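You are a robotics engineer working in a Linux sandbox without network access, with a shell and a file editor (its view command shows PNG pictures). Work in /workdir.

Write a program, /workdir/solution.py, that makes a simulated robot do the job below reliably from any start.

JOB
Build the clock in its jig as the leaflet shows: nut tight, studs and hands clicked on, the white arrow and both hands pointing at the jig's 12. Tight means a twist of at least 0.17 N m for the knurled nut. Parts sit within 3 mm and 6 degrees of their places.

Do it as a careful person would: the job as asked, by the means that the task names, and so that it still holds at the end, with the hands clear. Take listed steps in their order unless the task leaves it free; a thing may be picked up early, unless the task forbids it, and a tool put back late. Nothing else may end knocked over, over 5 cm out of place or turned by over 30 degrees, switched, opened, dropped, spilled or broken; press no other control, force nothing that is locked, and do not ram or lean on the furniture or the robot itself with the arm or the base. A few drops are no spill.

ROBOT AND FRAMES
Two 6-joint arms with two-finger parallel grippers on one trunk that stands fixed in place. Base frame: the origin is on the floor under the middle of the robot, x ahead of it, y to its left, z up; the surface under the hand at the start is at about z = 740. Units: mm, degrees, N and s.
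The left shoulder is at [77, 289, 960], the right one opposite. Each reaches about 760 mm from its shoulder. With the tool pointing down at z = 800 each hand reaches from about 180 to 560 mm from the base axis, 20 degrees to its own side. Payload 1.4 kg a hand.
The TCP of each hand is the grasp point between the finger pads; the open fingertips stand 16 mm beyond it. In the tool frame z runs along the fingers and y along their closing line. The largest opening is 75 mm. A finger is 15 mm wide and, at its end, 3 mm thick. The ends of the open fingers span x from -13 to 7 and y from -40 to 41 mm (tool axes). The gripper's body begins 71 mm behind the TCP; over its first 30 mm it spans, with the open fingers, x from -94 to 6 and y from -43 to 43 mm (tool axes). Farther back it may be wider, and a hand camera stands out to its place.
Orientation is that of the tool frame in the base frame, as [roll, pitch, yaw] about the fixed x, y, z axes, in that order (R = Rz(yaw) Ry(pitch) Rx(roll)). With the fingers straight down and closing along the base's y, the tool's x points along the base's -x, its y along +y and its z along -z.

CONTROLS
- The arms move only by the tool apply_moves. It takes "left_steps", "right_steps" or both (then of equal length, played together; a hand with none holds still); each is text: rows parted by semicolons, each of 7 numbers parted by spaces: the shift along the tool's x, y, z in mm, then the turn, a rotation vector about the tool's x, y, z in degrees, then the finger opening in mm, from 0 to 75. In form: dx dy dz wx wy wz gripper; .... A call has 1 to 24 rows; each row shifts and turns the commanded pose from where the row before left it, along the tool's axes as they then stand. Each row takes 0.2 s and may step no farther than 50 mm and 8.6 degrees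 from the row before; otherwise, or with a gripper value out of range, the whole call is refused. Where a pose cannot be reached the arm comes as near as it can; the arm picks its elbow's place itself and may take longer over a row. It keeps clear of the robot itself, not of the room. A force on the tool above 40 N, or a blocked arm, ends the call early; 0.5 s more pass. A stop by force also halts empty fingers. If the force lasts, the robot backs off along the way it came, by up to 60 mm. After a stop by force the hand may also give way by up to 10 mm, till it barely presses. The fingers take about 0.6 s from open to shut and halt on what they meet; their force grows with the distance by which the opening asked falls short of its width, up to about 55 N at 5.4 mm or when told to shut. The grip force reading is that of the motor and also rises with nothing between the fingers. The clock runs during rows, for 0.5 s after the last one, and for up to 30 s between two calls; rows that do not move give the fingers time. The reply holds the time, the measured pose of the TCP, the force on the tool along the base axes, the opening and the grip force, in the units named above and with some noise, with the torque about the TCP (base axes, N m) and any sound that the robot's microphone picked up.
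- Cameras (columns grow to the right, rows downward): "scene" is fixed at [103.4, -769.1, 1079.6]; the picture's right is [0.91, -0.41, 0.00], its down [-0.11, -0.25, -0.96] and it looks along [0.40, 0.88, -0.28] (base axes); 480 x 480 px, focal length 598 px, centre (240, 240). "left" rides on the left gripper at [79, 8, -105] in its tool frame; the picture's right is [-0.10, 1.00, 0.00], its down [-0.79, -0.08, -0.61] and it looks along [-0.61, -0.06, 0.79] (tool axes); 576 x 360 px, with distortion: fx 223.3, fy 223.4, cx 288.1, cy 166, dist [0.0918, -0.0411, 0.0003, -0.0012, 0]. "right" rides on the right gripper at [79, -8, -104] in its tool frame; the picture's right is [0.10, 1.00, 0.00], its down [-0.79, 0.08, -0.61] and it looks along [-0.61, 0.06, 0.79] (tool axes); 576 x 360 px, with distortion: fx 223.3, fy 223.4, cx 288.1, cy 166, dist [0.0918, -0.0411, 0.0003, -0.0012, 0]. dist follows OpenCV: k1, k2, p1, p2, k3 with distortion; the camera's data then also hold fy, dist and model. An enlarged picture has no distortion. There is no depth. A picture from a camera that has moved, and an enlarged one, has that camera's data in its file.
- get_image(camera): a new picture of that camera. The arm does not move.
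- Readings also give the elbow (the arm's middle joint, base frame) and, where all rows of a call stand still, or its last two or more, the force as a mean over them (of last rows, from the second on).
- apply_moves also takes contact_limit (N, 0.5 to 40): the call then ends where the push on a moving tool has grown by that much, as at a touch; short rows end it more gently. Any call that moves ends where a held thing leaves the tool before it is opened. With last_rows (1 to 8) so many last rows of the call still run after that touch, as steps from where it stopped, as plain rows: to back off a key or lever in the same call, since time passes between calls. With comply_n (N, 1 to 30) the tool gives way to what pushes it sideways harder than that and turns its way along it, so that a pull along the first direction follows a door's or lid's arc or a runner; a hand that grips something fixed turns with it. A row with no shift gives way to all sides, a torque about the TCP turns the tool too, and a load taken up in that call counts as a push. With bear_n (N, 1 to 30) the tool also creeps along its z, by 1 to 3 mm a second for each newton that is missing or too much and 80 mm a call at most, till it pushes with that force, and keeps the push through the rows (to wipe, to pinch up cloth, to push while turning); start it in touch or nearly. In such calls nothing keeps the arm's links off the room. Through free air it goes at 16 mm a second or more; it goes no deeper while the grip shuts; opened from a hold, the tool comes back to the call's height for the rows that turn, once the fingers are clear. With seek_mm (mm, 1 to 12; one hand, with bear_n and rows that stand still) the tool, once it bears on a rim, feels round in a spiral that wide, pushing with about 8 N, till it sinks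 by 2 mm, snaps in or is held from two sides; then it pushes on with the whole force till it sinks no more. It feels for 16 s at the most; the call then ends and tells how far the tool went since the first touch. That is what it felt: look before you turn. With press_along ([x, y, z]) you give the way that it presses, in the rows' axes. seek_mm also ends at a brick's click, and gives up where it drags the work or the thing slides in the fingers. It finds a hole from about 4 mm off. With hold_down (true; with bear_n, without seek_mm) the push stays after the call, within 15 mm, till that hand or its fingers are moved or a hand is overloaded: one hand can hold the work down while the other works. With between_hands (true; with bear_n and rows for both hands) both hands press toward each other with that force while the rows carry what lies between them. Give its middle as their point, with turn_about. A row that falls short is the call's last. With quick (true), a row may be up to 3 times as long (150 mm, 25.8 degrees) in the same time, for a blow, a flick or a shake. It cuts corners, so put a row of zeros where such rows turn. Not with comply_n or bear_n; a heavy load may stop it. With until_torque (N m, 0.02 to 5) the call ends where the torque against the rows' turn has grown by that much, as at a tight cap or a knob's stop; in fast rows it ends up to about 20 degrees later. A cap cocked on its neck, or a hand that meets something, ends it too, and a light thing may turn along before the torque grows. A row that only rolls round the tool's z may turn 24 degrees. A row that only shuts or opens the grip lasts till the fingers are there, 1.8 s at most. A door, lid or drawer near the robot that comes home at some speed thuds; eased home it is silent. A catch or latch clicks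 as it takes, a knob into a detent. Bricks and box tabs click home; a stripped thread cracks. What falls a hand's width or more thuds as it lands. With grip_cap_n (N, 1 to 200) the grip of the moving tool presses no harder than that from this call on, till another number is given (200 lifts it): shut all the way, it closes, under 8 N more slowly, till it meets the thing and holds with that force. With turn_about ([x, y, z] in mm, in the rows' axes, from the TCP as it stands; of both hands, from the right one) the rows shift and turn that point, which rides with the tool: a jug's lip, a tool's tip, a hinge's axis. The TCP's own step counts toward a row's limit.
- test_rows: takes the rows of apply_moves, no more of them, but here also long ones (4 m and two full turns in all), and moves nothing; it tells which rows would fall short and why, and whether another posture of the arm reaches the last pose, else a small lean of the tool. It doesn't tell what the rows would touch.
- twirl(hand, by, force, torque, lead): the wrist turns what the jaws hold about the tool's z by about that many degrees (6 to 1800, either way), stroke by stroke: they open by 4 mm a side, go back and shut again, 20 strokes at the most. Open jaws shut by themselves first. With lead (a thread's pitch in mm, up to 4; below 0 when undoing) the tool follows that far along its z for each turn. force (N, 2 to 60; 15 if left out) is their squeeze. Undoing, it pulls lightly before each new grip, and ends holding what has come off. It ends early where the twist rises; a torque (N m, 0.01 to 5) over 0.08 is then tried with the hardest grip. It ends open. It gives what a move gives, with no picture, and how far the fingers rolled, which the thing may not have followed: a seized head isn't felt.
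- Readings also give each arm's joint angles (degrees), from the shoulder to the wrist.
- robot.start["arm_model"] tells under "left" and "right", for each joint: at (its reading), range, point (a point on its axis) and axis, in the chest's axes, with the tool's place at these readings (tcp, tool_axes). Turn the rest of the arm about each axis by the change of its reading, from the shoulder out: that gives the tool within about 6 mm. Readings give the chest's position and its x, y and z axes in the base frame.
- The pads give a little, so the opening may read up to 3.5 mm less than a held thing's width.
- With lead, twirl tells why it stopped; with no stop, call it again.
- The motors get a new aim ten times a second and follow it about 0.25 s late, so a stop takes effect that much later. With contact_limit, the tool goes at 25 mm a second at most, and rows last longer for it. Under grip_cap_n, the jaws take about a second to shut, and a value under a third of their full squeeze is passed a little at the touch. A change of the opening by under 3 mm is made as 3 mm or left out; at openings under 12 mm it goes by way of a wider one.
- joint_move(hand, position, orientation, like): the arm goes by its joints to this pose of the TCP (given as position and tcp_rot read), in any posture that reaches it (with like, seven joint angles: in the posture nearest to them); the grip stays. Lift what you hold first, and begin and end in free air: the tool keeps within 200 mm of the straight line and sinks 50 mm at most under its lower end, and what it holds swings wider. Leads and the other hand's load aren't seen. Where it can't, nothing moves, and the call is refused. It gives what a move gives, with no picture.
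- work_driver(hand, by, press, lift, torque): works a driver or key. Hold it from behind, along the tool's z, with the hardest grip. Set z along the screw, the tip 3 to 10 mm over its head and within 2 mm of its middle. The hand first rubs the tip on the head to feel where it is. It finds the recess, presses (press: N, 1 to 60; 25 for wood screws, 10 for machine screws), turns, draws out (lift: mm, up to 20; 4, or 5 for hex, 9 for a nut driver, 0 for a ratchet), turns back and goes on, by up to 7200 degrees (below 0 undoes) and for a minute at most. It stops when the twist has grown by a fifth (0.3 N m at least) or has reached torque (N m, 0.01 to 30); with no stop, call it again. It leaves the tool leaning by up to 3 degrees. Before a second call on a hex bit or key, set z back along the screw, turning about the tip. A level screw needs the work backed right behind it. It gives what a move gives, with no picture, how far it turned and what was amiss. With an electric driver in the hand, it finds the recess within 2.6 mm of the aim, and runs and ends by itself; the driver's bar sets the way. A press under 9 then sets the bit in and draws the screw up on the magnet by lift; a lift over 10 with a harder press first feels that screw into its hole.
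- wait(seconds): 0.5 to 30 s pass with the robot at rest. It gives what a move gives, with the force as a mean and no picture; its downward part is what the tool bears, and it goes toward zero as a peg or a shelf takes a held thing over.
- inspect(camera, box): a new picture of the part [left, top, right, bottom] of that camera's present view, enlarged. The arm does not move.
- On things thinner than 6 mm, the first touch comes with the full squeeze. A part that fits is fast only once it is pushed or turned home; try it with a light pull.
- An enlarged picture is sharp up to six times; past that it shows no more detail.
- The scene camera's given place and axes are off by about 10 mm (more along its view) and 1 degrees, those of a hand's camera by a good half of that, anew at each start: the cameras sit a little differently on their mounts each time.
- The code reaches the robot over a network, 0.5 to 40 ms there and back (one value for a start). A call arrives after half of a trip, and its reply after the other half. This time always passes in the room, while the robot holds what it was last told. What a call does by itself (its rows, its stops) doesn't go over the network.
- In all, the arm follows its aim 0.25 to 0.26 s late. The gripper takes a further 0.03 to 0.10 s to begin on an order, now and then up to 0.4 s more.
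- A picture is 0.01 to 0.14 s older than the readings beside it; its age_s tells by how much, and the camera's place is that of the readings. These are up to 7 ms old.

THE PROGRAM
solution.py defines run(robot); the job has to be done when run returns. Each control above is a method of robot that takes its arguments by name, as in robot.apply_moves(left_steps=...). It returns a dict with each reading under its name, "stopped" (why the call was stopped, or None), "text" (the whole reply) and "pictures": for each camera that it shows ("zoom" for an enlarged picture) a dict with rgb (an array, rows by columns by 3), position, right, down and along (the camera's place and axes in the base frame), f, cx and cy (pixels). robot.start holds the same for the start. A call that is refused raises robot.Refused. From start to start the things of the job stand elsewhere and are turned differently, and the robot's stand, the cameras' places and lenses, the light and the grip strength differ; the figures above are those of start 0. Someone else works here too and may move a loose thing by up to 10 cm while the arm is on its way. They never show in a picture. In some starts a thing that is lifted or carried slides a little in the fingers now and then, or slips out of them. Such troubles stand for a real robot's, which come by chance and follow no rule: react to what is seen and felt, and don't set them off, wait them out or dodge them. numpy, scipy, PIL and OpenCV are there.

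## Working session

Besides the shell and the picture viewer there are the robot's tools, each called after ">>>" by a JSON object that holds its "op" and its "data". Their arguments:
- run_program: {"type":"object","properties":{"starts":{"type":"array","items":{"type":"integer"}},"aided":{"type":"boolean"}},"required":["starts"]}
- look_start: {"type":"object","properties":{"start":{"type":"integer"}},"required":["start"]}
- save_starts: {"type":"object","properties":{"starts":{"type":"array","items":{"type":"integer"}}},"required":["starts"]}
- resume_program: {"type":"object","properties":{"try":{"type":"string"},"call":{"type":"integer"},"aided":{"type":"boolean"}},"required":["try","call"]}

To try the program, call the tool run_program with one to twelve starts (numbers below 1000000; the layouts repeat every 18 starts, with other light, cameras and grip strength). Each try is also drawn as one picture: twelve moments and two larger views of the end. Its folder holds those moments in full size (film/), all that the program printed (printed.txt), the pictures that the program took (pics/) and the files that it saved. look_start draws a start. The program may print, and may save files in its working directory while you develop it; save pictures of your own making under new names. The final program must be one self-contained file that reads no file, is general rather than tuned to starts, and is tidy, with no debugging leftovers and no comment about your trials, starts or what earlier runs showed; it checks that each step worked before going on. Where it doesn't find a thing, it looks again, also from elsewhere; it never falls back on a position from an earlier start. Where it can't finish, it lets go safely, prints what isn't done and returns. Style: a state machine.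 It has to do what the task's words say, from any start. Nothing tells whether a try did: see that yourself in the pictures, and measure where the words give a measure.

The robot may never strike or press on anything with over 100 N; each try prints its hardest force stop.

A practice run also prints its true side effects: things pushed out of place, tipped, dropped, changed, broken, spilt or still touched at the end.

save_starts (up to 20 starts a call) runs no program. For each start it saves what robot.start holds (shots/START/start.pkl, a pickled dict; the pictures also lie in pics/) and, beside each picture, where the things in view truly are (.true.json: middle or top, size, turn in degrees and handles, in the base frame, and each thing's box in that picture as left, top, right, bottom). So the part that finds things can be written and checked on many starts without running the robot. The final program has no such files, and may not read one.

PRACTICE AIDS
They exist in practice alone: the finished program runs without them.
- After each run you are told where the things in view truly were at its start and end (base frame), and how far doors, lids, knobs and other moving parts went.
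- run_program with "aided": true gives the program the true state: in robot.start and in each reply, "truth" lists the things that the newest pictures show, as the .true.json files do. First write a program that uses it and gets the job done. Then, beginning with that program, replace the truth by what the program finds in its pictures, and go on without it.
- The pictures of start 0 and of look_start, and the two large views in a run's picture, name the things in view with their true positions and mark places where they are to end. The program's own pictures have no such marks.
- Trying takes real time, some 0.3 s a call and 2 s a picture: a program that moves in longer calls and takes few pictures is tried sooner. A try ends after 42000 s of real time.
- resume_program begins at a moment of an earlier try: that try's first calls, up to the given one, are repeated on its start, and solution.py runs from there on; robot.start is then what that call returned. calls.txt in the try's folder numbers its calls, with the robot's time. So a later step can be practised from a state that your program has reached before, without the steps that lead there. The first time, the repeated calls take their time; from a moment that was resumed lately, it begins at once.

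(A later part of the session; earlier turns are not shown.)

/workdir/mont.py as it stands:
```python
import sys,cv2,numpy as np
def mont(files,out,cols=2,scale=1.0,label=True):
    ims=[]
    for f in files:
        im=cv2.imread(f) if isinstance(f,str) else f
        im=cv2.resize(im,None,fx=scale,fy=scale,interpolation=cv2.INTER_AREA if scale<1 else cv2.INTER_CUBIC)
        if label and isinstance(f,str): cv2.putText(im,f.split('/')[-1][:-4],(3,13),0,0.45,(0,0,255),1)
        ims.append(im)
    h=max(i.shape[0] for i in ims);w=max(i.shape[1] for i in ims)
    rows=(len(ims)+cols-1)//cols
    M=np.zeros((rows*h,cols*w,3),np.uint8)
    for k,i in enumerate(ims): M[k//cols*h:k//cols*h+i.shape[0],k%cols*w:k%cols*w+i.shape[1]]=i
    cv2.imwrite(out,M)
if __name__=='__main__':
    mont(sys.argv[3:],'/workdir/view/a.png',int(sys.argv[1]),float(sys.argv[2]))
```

View /workdir/view/a.png

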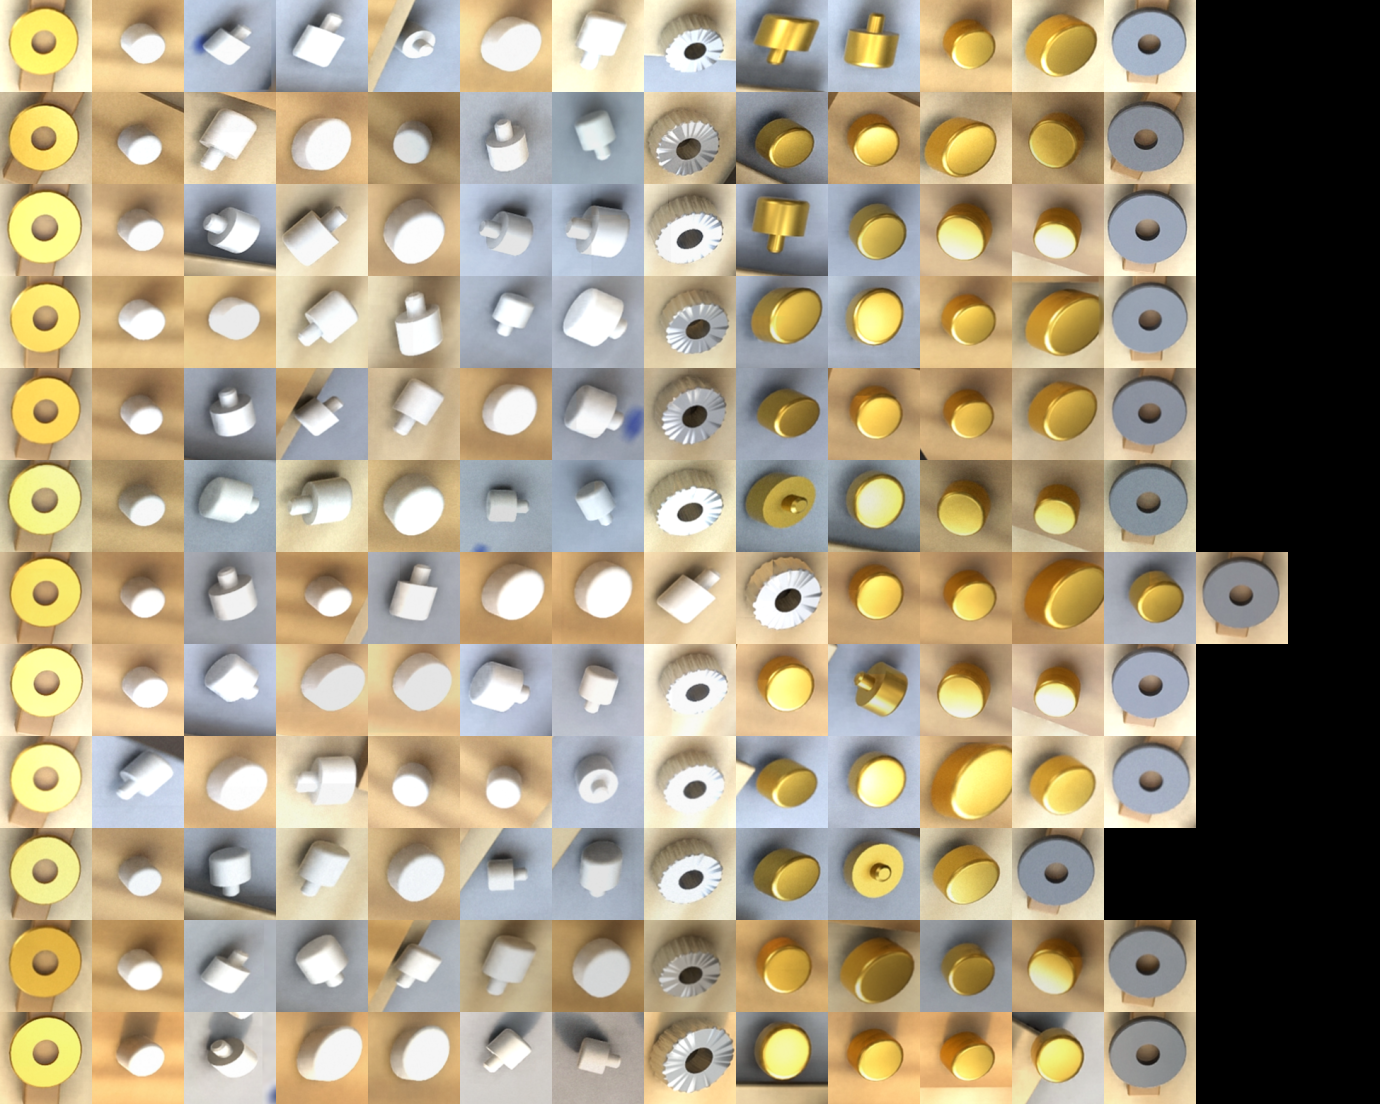

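```bash
cd /workdir; ls; ls src exp; wc -l src/*.py; cat build.sh last.sh
```

```text
__pycache__
build.sh
exp
last.sh
mont.py
pics
runs
shots
solution.py
src
start0
view
exp:
X11.pkl
a1.py
a2.py
a3.py
a4.py
a5.py
a6.py
a7.py
b1.py
b2.py
b3.py
b4.py
c1.py
c2.py
cal010.pkl
d1.py
d2.py
d3.py
e1.py
e2.py
e3.py
e4.py
e5.py
e6.py
e7.py
f1.py
f2.py
f3.py
f4.py
f5.py
f6.py
f7.py
f8.py
f9.py
g1.py
g2.py
g3.py
g4.py
g5.py
g6.py
g7.py
h.py
k1.py
lib.py
lib2.py

src:
ORDER
arm.py
calib.py
cell.py
dev.py
geo.py
kin.py
models.py
solid.py
vision.py
  212 src/arm.py
   54 src/calib.py
  147 src/cell.py
   64 src/dev.py
  105 src/geo.py
   54 src/kin.py
   86 src/models.py
   96 src/solid.py
  158 src/vision.py
  976 total
#!/bin/bash
# build.sh final | build.sh exp/file.py [checkpoint]
cd /workdir
for p in $(cat src/ORDER); do cat src/$p.py; done > solution.py
if [ "$1" != final ]; then cat src/dev.py >> solution.py; echo "RESUME='${2:+/workdir/$2}'" >> solution.py; cat exp/h.py $1 >> solution.py; fi
python3 -m py_compile solution.py && (python3 -m pyflakes solution.py 2>/dev/null; wc -l solution.py)
#!/bin/bash
cd /workdir; d=$(ls -d runs/*|tail -1); echo $d; sed -e 's/ lag .*//' -e 's/  */ /g' $d/log.txt | grep -vE "${1:-zzzz}"; tail -5 $d/printed.txt; [ -d $d/o ] && python3 mont.py 4 0.7 $(ls $d/o/* | tail -${2:-16})
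```

```bash
cd /workdir; cat src/geo.py src/solid.py src/models.py
```

```text
"""Builds the poured clock in its jig with two soft arms and their hand cameras.

Lengths are in mm, angles in degrees, forces in N. A pose is a 4 x 4 matrix in the base frame.
"""
import collections
import functools
import itertools
import math

import cv2
import numpy as np
from scipy.spatial import ConvexHull
from scipy.spatial.transform import Rotation


class Trouble(Exception):
    """A step did not work; the state machine looks again and retries it."""


# ---------------------------------------------------------------- geometry

UP = np.array([0.0, 0.0, 1.0])
SAME = np.eye(4)


def shift(x=0.0, y=0.0, z=0.0):
    pose = SAME.copy()
    pose[:3, 3] = x, y, z
    return pose


def _turn(angle, i, j):
    pose = SAME.copy()
    pose[i, i] = pose[j, j] = math.cos(math.radians(angle))
    pose[j, i] = math.sin(math.radians(angle))
    pose[i, j] = -pose[j, i]
    return pose


def rx(angle):
    return _turn(angle, 1, 2)


def ry(angle):
    return _turn(angle, 2, 0)


def rz(angle):
    return _turn(angle, 0, 1)


def inverse(pose):
    out = SAME.copy()
    out[:3, :3] = pose[:3, :3].T
    out[:3, 3] = -pose[:3, 3] @ pose[:3, :3]
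    return out


def apply(pose, points):
    return np.asarray(points, float) @ pose[:3, :3].T + pose[:3, 3]


def from_step(step):
    """The pose that shifts by step[:3] and turns by the rotation vector step[3:]."""
    pose = shift(*step[:3])
    pose[:3, :3] = cv2.Rodrigues(np.radians(np.asarray(step[3:], float)))[0]
    return pose


def to_step(pose):
    return np.r_[pose[:3, 3], np.degrees(cv2.Rodrigues(pose[:3, :3])[0][:, 0])]


def unit(vectors):
    vectors = np.asarray(vectors, float)
    return vectors / (np.linalg.norm(vectors, axis=-1, keepdims=True) + 1e-12)


def wrap(angle, period=360.0):
    return (angle + period / 2) % period - period / 2


def bearing(vector):
    return np.degrees(np.arctan2(vector[1], vector[0]))


def yaw_of(pose):
    return bearing(pose[:, 0])


def lean_of(pose):
    return np.degrees(np.arccos(np.clip(pose[2, 2], -1, 1)))


def at(pose):
    return pose[:3, 3].copy()


def apart(a, b):
    """Level distance between two points."""
    return np.hypot(a[0] - b[0], a[1] - b[1])


def raised(pose, height):
    return shift(z=height) @ pose


# ---------------------------------------------------------------- shapes

def circle(radius, z, x=0.0, y=0.0, corners=40):
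    angles = np.linspace(0, 2 * np.pi, corners, endpoint=False)
    return np.c_[x + radius * np.cos(angles), y + radius * np.sin(angles), np.full(corners, z)]


def polygon(corners, z):
    return np.c_[np.array(corners, float), np.full(len(corners), z)]


class Solid:
    """A convex body between two matching loops of corners, both counter-clockwise."""

    def __init__(self, lower, upper, smooth=False):
        self.lower, self.upper, self.smooth = lower, upper, smooth
        self.corners = np.vstack([lower, upper])
        self.planes = np.unique(ConvexHull(self.corners).equations.round(6), axis=0)

    def edges(self):
        """Each edge as: its ends, the normals of its two faces, whether it shows only in outline."""
        ahead = np.roll(self.lower, -1, axis=0), np.roll(self.upper, -1, axis=0)
        sides = unit(np.cross(ahead[0] - self.lower, self.upper - self.lower))
        for i, side in enumerate(sides):
            yield self.lower[i], ahead[0][i], side, -UP, False
            yield self.upper[i], ahead[1][i], side, UP, False
            yield self.lower[i], self.upper[i], side, sides[i - 1], self.smooth

    def hides(self, points, eye):
        start = points @ self.planes[:, :3].T + self.planes[:, 3] + 0.02
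        slope = (eye - points) @ self.planes[:, :3].T
        cut = -start / np.where(slope == 0, 1e-9, slope)
        enters = np.where(slope < 0, cut, 0).max(axis=1)
        return enters < np.where(slope >= 0, cut, 1).min(axis=1)

    def distance(self, points):
        """A lower bound of each point's distance; below zero inside."""
        return (points @ self.planes[:, :3].T + self.planes[:, 3]).max(axis=1)


def cylinder(radius, foot, top, x=0.0, y=0.0, corners=40):
    return Solid(circle(radius, foot, x, y, corners), circle(radius, top, x, y, corners), True)


def prism(corners, foot, top):
    return Solid(polygon(corners, foot), polygon(corners, top))


def oblong(x0, x1, y0, y1):
    (x0, x1), (y0, y1) = sorted((x0, x1)), sorted((y0, y1))
    return [(x0, y0), (x1, y0), (x1, y1), (x0, y1)]


def block(x0, x1, y0, y1, foot, top):
    return prism(oblong(x0, x1, y0, y1), foot, top)


class Shape:
    """Solids and marks on them (the loops of holes and print), sampled along their edges."""

    def __init__(self, solids, marks=(), spacing=1.0):
        self.solids = solids
        self.corners = np.vstack([solid.corners for solid in solids] + list(marks))
        self.middle = (self.corners.min(axis=0) + self.corners.max(axis=0)) / 2
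        self.radius = np.linalg.norm(self.corners - self.middle, axis=1).max()
        edges = [edge for solid in solids for edge in solid.edges()]
        for loop in marks:
            edges += [(a, b, UP, -UP, False) for a, b in zip(loop, np.roll(loop, -1, axis=0))]
        samples = []
        for a, b, first, second, smooth in edges:
            count = max(1, round(np.linalg.norm(b - a) / spacing))
            samples += [[*(a + (b - a) * (i + 0.5) / count), *unit(b - a), *first, *second, smooth]
                        for i in range(count)]
        self.samples = np.array(samples)
        cloud = np.vstack([self.corners, self.samples[:, :3]])
        self.cloud = cloud[np.unique(np.round(cloud / 3), axis=0, return_index=True)[1]]

    def outline(self, eye):
        """The edge points that show from the eye, and their directions."""
        points, along, first, second, smooth = np.split(self.samples, [3, 6, 9, 12], axis=1)
        faces = [(normal * (eye - points)).sum(axis=1) > 0 for normal in (first, second)]
        shows = (faces[0] != faces[1]) | (faces[0] & (smooth[:, 0] == 0))
        points, along = points[shows], along[shows]
        shows = ~self.hides(points, eye)
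        return points[shows], along[shows]

    def hides(self, points, eye):
        hidden = np.zeros(len(points), bool)
        for solid in self.solids:
            hidden |= solid.hides(points, eye)
        return hidden

    def distance(self, points):
        return np.min([solid.distance(points) for solid in self.solids], axis=0)


# ---------------------------------------------------------------- the things of the job
# Each shape stands on z = 0; its x axis points at its 12, where it has one.

TABLE = 740.0
BOTH = (1, -1)

BOARD_TOP, RACK_TOP = 9.0, 17.0
RACK_HOLES = [shift(x, y, RACK_TOP) for x in (-44, 0, 44) for y in (-66, -22, 22, 66)]
TRAY = Shape(
    [block(-72, 228, -161.7, 98, 0, BOARD_TOP), block(-60, 60, -84, 84, BOARD_TOP, RACK_TOP)]
    + [block(x - 20, x + 20, -128, -116, BOARD_TOP, RACK_TOP) for x in (-27, 38)]
    + [block(x - half, x + half, y - 11.5, y + 11.5, BOARD_TOP, RACK_TOP)
       for x, y, half in ((104, -77, 11), (104, -129.5, 11), (138.3, -77, 3.5), (143.6, -129.5, 3.5))],
    [apply(hole, circle(2.9, 0, corners=12)) for hole in RACK_HOLES], spacing=5)

PLATE_TOP, NEST_TOP, POST_TOP = 22.0, 30.5, 42.0
JIG = Shape(
    [block(-110, 130, -100, 100, 0, PLATE_TOP), block(107.5, 129.5, -14, 14, PLATE_TOP, 48),
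     block(-37, -29, -37, 37, PLATE_TOP, NEST_TOP)]
    + [block(29, 37, 11.5 * b, 37 * b, PLATE_TOP, NEST_TOP) for b in BOTH]
    + [block(16.5 * a, 29 * a, 29 * b, 37 * b, PLATE_TOP, NEST_TOP) for a in BOTH for b in BOTH]
    + [cylinder(9, PLATE_TOP, POST_TOP, 60 * a, 60 * b, 20) for a in BOTH for b in BOTH],
    spacing=4)

STAND_TOP, FACE_TOP = 39.0, 6.0
FACE_HOLES = [rz(-30 * hour) @ shift(84, 0, FACE_TOP) for hour in range(12)]
ARROW = polygon([(55, -9), (73.5, 0), (55, 9)], FACE_TOP)
FACE = Shape(
    [cylinder(100, 0, FACE_TOP, corners=96)],
    [ARROW, circle(4.35, FACE_TOP, corners=20), circle(7, FACE_TOP, corners=24)]
    + [apply(hole, circle(r, 0, corners=12)) for hole in FACE_HOLES for r in (2.75, 4.3)], spacing=4)

LEAFLET = Shape(
    [Solid(polygon(oblong(0, 150, -210, 210), 0), polygon(oblong(146, 150, -210, 210), 263))],
    [apply(shift(-0.5) @ ry(29), [(0, y, z) for y, z in oblong(*panel)])
     for panel in ((-101, 0, 10, 274), (101, 202, 10, 274), (-202, 202, 98, 186))], spacing=10)

CASE_TOP, THREAD_TOP, PIPE_TOP, PIN_TOP = 16.0, 39.0, 47.7, 56.0
SHAFT = [cylinder(4, CASE_TOP, THREAD_TOP), cylinder(2.75, THREAD_TOP, PIPE_TOP, corners=24),
         cylinder(1.55, PIPE_TOP, PIN_TOP, corners=16)]
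MOVEMENT = Shape([block(-27.6, 27.6, -27.6, 27.6, 0.4, CASE_TOP - 0.4), block(28, 44, -8.5, 8.5, 1, 2)] + SHAFT)


def ring(radius, bore, height, *more):
    return Shape([cylinder(radius, 0, height, corners=48), *more], [circle(bore, height, corners=32)], 0.8)


def stud(radius):
    return Shape([cylinder(radius, 0, 9.4), cylinder(2.4, 0.4 - PEG, 0, corners=20)], spacing=0.8)


def clock_hand(bore, length, waist):
    blade = [(5, -4), (0.6 * length, -waist), (length, 0), (0.6 * length, waist), (5, 4)]
    return ring(7.5, bore, 8, prism(blade, 0, 2.5))


PEG = 5.4
GASKET, WASHER, NUT = ring(14, 4.35, 4), ring(12, 4.3, 2), ring(10.7, 4.3, 10)
QUARTER_STUD, HOUR_STUD = stud(8), stud(6)
HOUR_HAND, MINUTE_HAND = clock_hand(2.95, 50, 6.5), clock_hand(1.8, 72.5, 4.5)

PLATFORM = Shape([block(-150, 160, -440, 440, 800, 860)])

# A finger's sections in the tool frame: z, least x, and the inner and outer side from its pad.
FINGER = [(16, -4, 0, 2.9), (4.6, -13.7, 0, 4.9), (-11.5, -29.5, 0.9, 7.7), (-32, -58, 0.5, 16.2),
          (-46, -95, 1, 27), (-71, -95, 1, 30)]
HOUSING = [block(-94, 6, -43, 43, -101, -71), cylinder(34, -200, -101, -44, corners=12),
           block(72, 104, -24, 24, -132, -100)]
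WRIST = Shape([block(-90, 30, -30, 30, 43, 105), block(-32, 32, -45, 45, -32, 43)], spacing=15)
OPEN = 75.0
OPEN_FINGERS = Shape([], [np.array([(7, side * (OPEN / 2 + outer), z) for z, _, _, outer in FINGER[3::-1]]
                                   + [(7, side * OPEN / 2, 16)]
                                   + [(x, side * (OPEN / 2 + inner), z) for z, x, inner, _ in FINGER[:4]])
                          for side in BOTH])


@functools.lru_cache(maxsize=None)
def gripper(gap):
    solids = []
    for side in BOTH:
        loops = [polygon(oblong(x, 7, side * (gap / 2 + inner), side * (gap / 2 + outer)), z)
                 for z, x, inner, outer in FINGER]
        solids += [Solid(lower, upper) for upper, lower in zip(loops, loops[1:])]
    return Shape(solids + HOUSING, spacing=8)
```

```bash
cd /workdir; cat src/vision.py src/arm.py
```

```text
# ---------------------------------------------------------------- pictures

def camera_pose(picture):
    pose = shift(*picture['position'])
    axes = np.c_[picture['right'], picture['down'], picture['along']]
    pose[:3, :3] = Rotation.from_matrix(axes).as_matrix()
    return pose


class View:
    """An enlarged picture of a hand camera, with the place that it was taken from."""

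    BINS = 8

    def __init__(self, arm, picture):
        self.arm, self.joints = arm, arm.joints
        self.eye, self.tool = arm.camera(), arm.pose()
        self.focal, self.centre = picture['f'], np.array([picture['cx'], picture['cy']]) - 0.5
        lab = cv2.cvtColor(picture['rgb'].astype(np.float32) / 255, cv2.COLOR_RGB2Lab)
        self.lab = cv2.GaussianBlur(lab, (0, 0), 0.9)
        self.size = np.array(lab.shape[1::-1])
        steps = self.lab[::4, 2::4] - self.lab[::4, :-2:4]
        self.grain = 1.0 + 1.5 * np.median(np.linalg.norm(steps, axis=2))
        self.clear = np.pad(np.ones(self.size[::-1] - 6, np.uint8), 3)

    def cover(self, shape, pose, margin):
        """Marks the pixels that this shape hides."""
        for solid in shape.solids:
            corners = apply(pose, solid.corners)
            if self.depth(corners).min() > 15:
                hull = cv2.convexHull(self.project(corners).round().astype(np.int32))
                cv2.fillConvexPoly(self.clear, hull, 0)
                cv2.polylines(self.clear, [hull], True, 0, 2 * round(margin) + 1)

    def depth(self, points):
        return (points - at(self.eye)) @ self.eye[:3, 2]

    def scale(self, point):
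        """Pixels for each mm at this point."""
        return self.focal / max(self.depth(point), 10)

    def project(self, points):
        local = (points - at(self.eye)) @ self.eye[:3, :3]
        return local[..., :2] / np.maximum(local[..., 2:], 1) * self.focal + self.centre

    def ground(self, pixels, height):
        """Where the rays of these pixels meet the level plane at this height."""
        flat = (np.asarray(pixels, float) - self.centre) / self.focal
        rays = flat @ self.eye[:3, :2].T + self.eye[:3, 2]
        return at(self.eye) + rays * (height - self.eye[2, 3]) / np.minimum(rays[..., 2:], -1e-3)

    def index(self, pixels):
        whole = np.clip(np.round(pixels), 0, self.size - 1).astype(int)
        return whole[..., 1], whole[..., 0]

    def shows(self, points):
        return self.clear[self.index(self.project(points))] > 0

    def contour(self, points, along):
        """The pixels of these edge points, and the edges' normals in the picture."""
        pixels = self.project(points)
        return pixels, unit(self.project(points + 0.1 * along) - pixels)[..., ::-1] * [1, -1]

    def outline(self, shape, pose):
        points, along = shape.outline(apply(inverse(pose), at(self.eye)))
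        return apply(pose, points), along @ pose[:3, :3].T

    def nearest_edges(self, pixels, normals, reach):
        """How far along each normal the likeliest edge lies, and how plain it is (0 to 1)."""
        offsets = np.arange(-round(reach) - 1, round(reach) + 1.1, 0.5)
        spots = (pixels[:, None] + offsets[:, None] * normals[:, None]).astype(np.float32)
        colours = cv2.remap(self.lab, spots[..., 0], spots[..., 1], cv2.INTER_CUBIC,
                            borderMode=cv2.BORDER_REPLICATE)
        slope = np.linalg.norm(colours[:, 2:] - colours[:, :-2], axis=2)
        before, here, after, offsets = slope[:, :-2], slope[:, 1:-1], slope[:, 2:], offsets[2:-2]
        peaks = (here >= before) & (here > after) & (self.clear[self.index(spots[:, 2:-2])] > 0)
        merit = peaks * here / (here + 2 * self.grain) * np.exp(-(offsets / reach) ** 2)
        best = np.arange(len(pixels)), merit.argmax(axis=1)
        before, here, after = before[best], here[best], after[best]
        fine = 0.25 * np.clip((before - after) / (before - 2 * here + after - 1e-9), -1, 1)
        return offsets[best[1]] + fine, peaks[best] * here ** 2 / (here ** 2 + self.grain ** 2)

    def edge_maps(self, slack):
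        """For each direction of the normal: how plain an edge lies within slack pixels."""
        dx, dy = (cv2.Sobel(self.lab, -1, *order, scale=1 / 8) for order in ((1, 0), (0, 1)))
        xx, xy, yy = (np.einsum('ijk,ijk->ij', a, b) for a, b in ((dx, dx), (dx, dy), (dy, dy)))
        power = xx + yy + 1e-6
        plain = self.clear * power / (power + np.float32(1.5 * self.grain) ** 2)
        width = 2 * round(slack) + 1
        maps = []
        for angle in np.arange(self.BINS, dtype=np.float32) * np.pi / self.BINS:
            c, s = np.cos(angle), np.sin(angle)
            share = (c * c * xx + 2 * c * s * xy + s * s * yy) / power
            spread = cv2.dilate(plain * np.maximum(4 * share - 3, 0), np.ones((width, width)))
            maps.append(cv2.blur(spread, (width, width)))
        return np.where(self.clear > 0, maps, 0.3)


Match = collections.namedtuple('Match', 'score pose seen information')


def scan(view, guesses, radius, step, keep=3, axes=np.eye(3)):
    """Slides each (shape, pose) over a disc; returns the few that lie best on the picture's edges."""
    line = np.arange(-round(radius / step), round(radius / step) + 1) * step
    shifts = np.array([(x, y) for x in line for y in line if np.hypot(x, y) <= radius + step / 2])
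    shifts = shifts @ axes[:3, :2].T
    maps = view.edge_maps(0.6 * step * view.scale(at(guesses[0][1])))
    found = []
    for shape, pose in guesses:
        points, along = view.outline(shape, pose)
        some = np.linspace(0, len(points) - 1, min(len(points), 90)).astype(int)
        pixels, normals = view.contour(points[some] + shifts[:, None], along[some])
        bins = np.round(np.arctan2(normals[..., 1], normals[..., 0]) * view.BINS / np.pi).astype(int)
        scores = maps[(bins % view.BINS, *view.index(pixels))].mean(axis=1)
        for _ in range(keep):
            best = scores.argmax()
            found.append((scores[best], shape, shift(*shifts[best]) @ pose))
            scores = scores * (np.linalg.norm(shifts - shifts[best], axis=1) > 2.5 * step)
    return [entry[1:] for entry in sorted(found, key=lambda entry: -entry[0])[:keep]]


def fit(views, shape, guess, spread, reaches=(6, 4, 3, 2, 2), axes=np.eye(4)):
    """Draws the shape's outline onto the edges in the views.

    spread: how far the guess may be off, as shifts along and turns about the given axes.
    """
    frame = axes.copy()
    frame[:3, 3] = at(guess)
    seat, step, prior = inverse(frame) @ guess, np.zeros(6), np.diag(1 / np.square(spread))
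    outlines = [shape.outline(apply(inverse(guess), at(view.eye))) for view in views]
    for reach in reaches:
        pose = frame @ from_step(step) @ seat
        information, pull, support = np.zeros((6, 6)), -prior @ step, []
        for view, (points, along) in zip(views, outlines):
            points = apply(pose, points)
            shown = view.shows(points)
            if not shown.any():
                continue
            points = points[shown]
            pixels, normals = view.contour(points, along[shown] @ pose[:3, :3].T)
            offsets, plain = view.nearest_edges(pixels, normals, reach)
            inward = -((pixels - view.centre) * normals).sum(axis=1)
            rates = np.c_[view.focal * normals, inward] @ view.eye[:3, :3].T / view.depth(points)[:, None]
            turns = np.radians(np.cross(points - at(pose), rates))
            rates = np.c_[rates @ frame[:3, :3], turns @ frame[:3, :3]]
            weights = plain / (1 + (2.5 * offsets / reach) ** 2) ** 2 / reach ** 2
            information += rates.T @ (rates * weights[:, None])
            pull += rates.T @ (offsets * weights)
            support += list(plain * np.exp(-(offsets / 1.5) ** 2))
        step += np.linalg.solve(information + prior, pull)
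    seen = len(support) / max(1, sum(len(points) for points, _ in outlines))
    return Match(sum(support) / (len(support) + 3), frame @ from_step(step) @ seat, seen, information)


def best_of(matches):
    return max(matches, key=lambda match: match.score * min(1.0, 0.4 + match.seen))


# ---------------------------------------------------------------- arms

JOINT_RANGE = np.array([[-140, -80, 30, -86, -86, -116], [140, 112, 170, 86, 86, 116]], float)
STIFFNESS = np.radians([80, 80, 80, 15, 10, 10])            # N m for each degree off the aim
FRICTION = np.array([0.3, 1.1, 0.8, 0.75, 0.5, 0.5])        # degrees by which a joint trails its aim
DITHER = np.array([0.9, 2.4, 2.2, 2.6, 2.0, 1.8])           # a swing that frees each joint
FLEX = np.array([0, 0.04, 0.08, 0.3, 0.6, 0])               # degrees of sag for each N m
PLAY = np.array([0, 0, 0, 0.12, 0.07, 0])
TOOL = shift(44, 0, 166.3)
# How far a reading may be off: joint offsets, the camera's mount, the shift and lean of the foot.
ERROR_SPREAD = np.array([1, 1, 1, 3, 3, 3, 5, 5, 5, 0.6, 0.6, 0.6, 8, 8, 8, 0.6, 1])


def links(joints):
    """The frames of the six joints and of the tool, from the arm's foot."""
    a, b, c, d, e, f = joints
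    steps = [rz(a), shift(20) @ ry(b), shift(z=264) @ ry(c), shift(-60, 0, 245) @ ry(d),
             shift(z=74) @ rx(e), rz(f), TOOL]
    return np.array(list(itertools.accumulate(steps, np.matmul)))


def joint_axes(frames):
    return frames[range(6), :3, [2, 1, 1, 1, 0, 2]]


def joints_for(tool):
    """The joints that bring the tool to this pose, or as near as the stretched arm gets."""
    wrist = apply(tool, -at(TOOL))
    swing = bearing(wrist)
    turned = rz(-swing) @ tool
    pitch = np.degrees(np.arctan2(turned[0, 2], turned[2, 2])) % 360
    rest = ry(-pitch) @ turned
    ahead = np.hypot(*wrist[:2]) - 20 - 74 * np.sin(np.radians(pitch))
    above = wrist[2] - 74 * np.cos(np.radians(pitch))
    upper, fore = 264, np.hypot(60, 245)
    bend = np.arccos(np.clip((ahead ** 2 + above ** 2 - upper ** 2 - fore ** 2) / (2 * upper * fore), -1, 1))
    shoulder = bearing([above, ahead]) - bearing([upper + fore * np.cos(bend), fore * np.sin(bend)])
    elbow = np.degrees(bend) + bearing([245, 60])
    return np.array([swing, shoulder, elbow, pitch - shoulder - elbow,
                     bearing([rest[2, 2], -rest[1, 2]]), bearing([rest[0, 0], -rest[0, 1]])])


def sag(joints):
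    """How far the arm's own weight bends each joint beyond its motor."""
    frames = links(joints)
    places = frames[:, :3, 3]
    masses = np.array([0, 1.4, 1.0, 0.45, 1.1, 0])[:, None]
    middles = (places[:-1] + places[1:]) / 2
    middles[3:5] = places[3:5] + [[50], [70]] * frames[3:5, :3, 2]
    beyond = np.cumsum(np.c_[masses * middles, masses][::-1], axis=0)[::-1]
    levers, axes = beyond[:, :3] - beyond[:, 3:] * places[:6], joint_axes(frames)
    torques = 9.81e-3 * (levers[:, 0] * axes[:, 1] - levers[:, 1] * axes[:, 0])
    return FLEX * torques + PLAY * np.tanh(torques / 0.05)


def room(joints):
    """Degrees left to the nearest end of a joint."""
    return min((joints - JOINT_RANGE[0]).min(), (JOINT_RANGE[1] - joints).min())


class Arm:
    """One arm: its readings, the aim of its motors, and the errors found in its readings."""

    def __init__(self, robot, side):
        self.robot, self.side = robot, side
        self.outward = 1 if side == 'left' else -1
        self.foot = shift(60, 300 * self.outward, 960)
        self.errors = np.zeros(len(ERROR_SPREAD))
        self.take(robot.start)
        self.aim, self.opening, self.bias, self.gain = self.joints, OPEN, np.zeros(6), 0.7
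        self.lens = robot.start['pictures'][side]
        self.mount = inverse(self.as_read(self.joints)) @ camera_pose(self.lens)

    def take(self, reply):
        pose = shift(*reply[self.side + '_position'])
        pose[:3, :3] = Rotation.from_euler('xyz', reply[self.side + '_tcp_rot'], degrees=True).as_matrix()
        self.joints = joints_for(inverse(self.foot) @ pose)
        self.gap = reply[self.side + '_finger_gap']
        self.force = np.array(reply.get(self.side + '_mean force', reply[self.side + '_wrist_force']))
        self.torque = np.array(reply[self.side + '_wrist_torque'])
        self.text = reply.get('text', '')

    def as_read(self, joints):
        return self.foot @ links(joints)[-1]

    def true_foot(self):
        return self.foot @ from_step([*self.errors[12:], 0])

    def true_mount(self):
        return self.mount @ from_step(self.errors[6:12])

    def pose(self, joints=None):
        """Where the tool truly is at these readings."""
        joints = self.joints if joints is None else joints
        return self.true_foot() @ links(joints + self.errors[:6] + sag(joints))[-1]

    def camera(self, joints=None):
        return self.pose(joints) @ self.true_mount()

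    def solve(self, pose, rough=False):
        """The readings at which the tool truly has this pose."""
        joints = joints_for(inverse(self.true_foot()) @ pose) - self.errors[:6]
        return joints if rough else joints - sag(joints)

    def look(self, point=None, width=None, masked=True):
        """A picture of about that many mm round the point; without a point, the whole view."""
        size = np.array(self.lens['rgb'].shape[1::-1], float)
        middle = half = size / 2
        if point is not None:
            local = apply(inverse(self.camera()), point)
            flat = local[:2] / max(local[2], 10)
            square = min(flat @ flat, 1.5)
            flat *= 1 + self.lens['dist'][0] * square + self.lens['dist'][1] * square ** 2
            half = size / 2 * np.clip(self.lens['f'] * width / max(local[2], 10) / size[1], 1 / 6, 1)
            middle = np.clip(self.lens['f'] * flat + [self.lens['cx'], self.lens['cy']], half, size - half)
        box = [round(float(edge)) for edge in (*(middle - half), *(middle + half))]
        picture = self.robot.inspect(camera=self.side, box=box)['pictures']['zoom']
        self.joints = joints_for(inverse(self.foot) @ camera_pose(picture) @ inverse(self.mount))
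        view = View(self, picture)
        if masked:
            view.cover(gripper(round(self.gap)), view.tool, 2 + view.focal / 300)
        return view

    def rows(self, path):
        """The rows that take the aim through these joints."""
        rows, start = [], self.aim
        for end in path:
            for count in itertools.count(1 + int(np.abs(end - start).max() / 8)):
                poses = [self.as_read(joints) for joints in np.linspace(start, end, count + 1)]
                steps = np.array([to_step(inverse(a) @ b) for a, b in zip(poses, poses[1:])])
                if (np.linalg.norm(steps.reshape(-1, 2, 3), axis=2) < [40, 8]).all():
                    break
            rows += [' '.join(f'{value:.4f}' for value in (*step, self.opening)) for step in steps]
            start = end
        return rows

    def send(self, path, **options):
        path = np.clip(path, JOINT_RANGE[0] - 1.5, JOINT_RANGE[1] + 1.5)
        rows = self.rows(path)
        for first in range(0, len(rows), 24):
            steps = {self.side + '_steps': '; '.join(rows[first:first + 24])}
            reply = self.robot.apply_moves(**steps, **options)
            self.take(reply)
            if reply['stopped'] or 'out of reach' in self.text:
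                self.anchor()
                raise Trouble(f"the {self.side} arm was stopped: {reply['stopped'] or 'out of reach'}")
        self.aim = np.array(path[-1])

    def anchor(self):
        """Sets the aim of the motors to where the arm is, so that it is known again."""
        self.aim = self.joints
        pose = self.as_read(self.aim)
        angles = Rotation.from_matrix(pose[:3, :3]).as_euler('xyz', degrees=True)
        try:
            self.take(self.robot.joint_move(hand=self.side, position=at(pose).tolist(), orientation=angles.tolist()))
        except self.robot.Refused:
            pass

    def jacobian(self, joints):
        """The shift of the fingertips for each degree of each joint."""
        frames = links(joints + self.errors[:6])
        return np.radians(np.cross(joint_axes(frames), apply(frames[-1], [0, 0, 16]) - frames[:6, :3, 3]))

    def lean(self, joints, force):
        """How far the aim must lie beyond the joints for the fingertips to push with this force."""
        return np.degrees(self.jacobian(joints)) @ force / 1000 / STIFFNESS

    def swing(self, joints):
        """A swing of all joints beyond their friction that hardly moves the fingertips."""
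        signs = np.array([(1, *rest) for rest in itertools.product(BOTH, repeat=5)])
        shifts = signs * (DITHER - FRICTION) @ self.jacobian(joints)
        return DITHER * signs[np.linalg.norm(shifts, axis=1).argmin()]

    def set_opening(self, opening, **options):
        self.opening = float(np.clip(opening, 0, OPEN))
        self.send([self.aim] * 3, **options)

    def travel(self, pose, floor):
        """Goes to the pose; on the way no part of the gripper is below the floor."""
        goal = self.solve(pose)
        corners = gripper(OPEN).corners
        path = []
        for joints in np.linspace(self.aim, goal, 2 + int(np.abs(goal - self.aim).max() / 6)):
            between = self.pose(joints)
            short = floor - apply(between, corners)[:, 2].min()
            path.append(self.solve(raised(between, short)) if short > 0 else joints)
        self.send(path + [goal, goal])
        self.anchor()
        self.bias, self.gain = np.zeros(6), 0.7

    def learn(self, pose):
        """Takes a share of this miss into the bias; the share shrinks as the misses average out."""
        self.bias = self.bias + self.gain * np.clip(self.solve(pose) - self.joints, -2.5, 2.5)
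        self.gain = max(0.3, self.gain / (1 + self.gain))

    def settle(self, pose, force=(0, 0, 0), swings=9):
        """Goes straight to a near pose in fading swings, which leave each joint amid its friction."""
        start, goal = self.aim, self.solve(pose) + self.bias
        swing = self.swing(goal)
        goal = goal + self.lean(goal, force)
        lead = int(np.linalg.norm(to_step(inverse(self.as_read(start)) @ self.as_read(goal))) / 6)
        self.send([start + (goal - start) * min(1, (i + lead + 1) / (lead + 1))
                   + swing * (-1) ** i * min(1, 1 - i / swings) for i in range(-lead, swings + 1)])

    def stir(self, pose, down, side, turns=3):
        """Pushes down at the pose while a fading push goes round and round it."""
        goal = self.solve(pose) + self.bias
        swing, count = self.swing(goal), 7 * turns
        self.send([goal + self.lean(goal, apply(rz(360 / 7 * i), [side * (1 - (i / count) ** 2), 0, -down]))
                   + 0.6 * swing * (-1) ** i * (i < count) for i in range(count + 1)])
```

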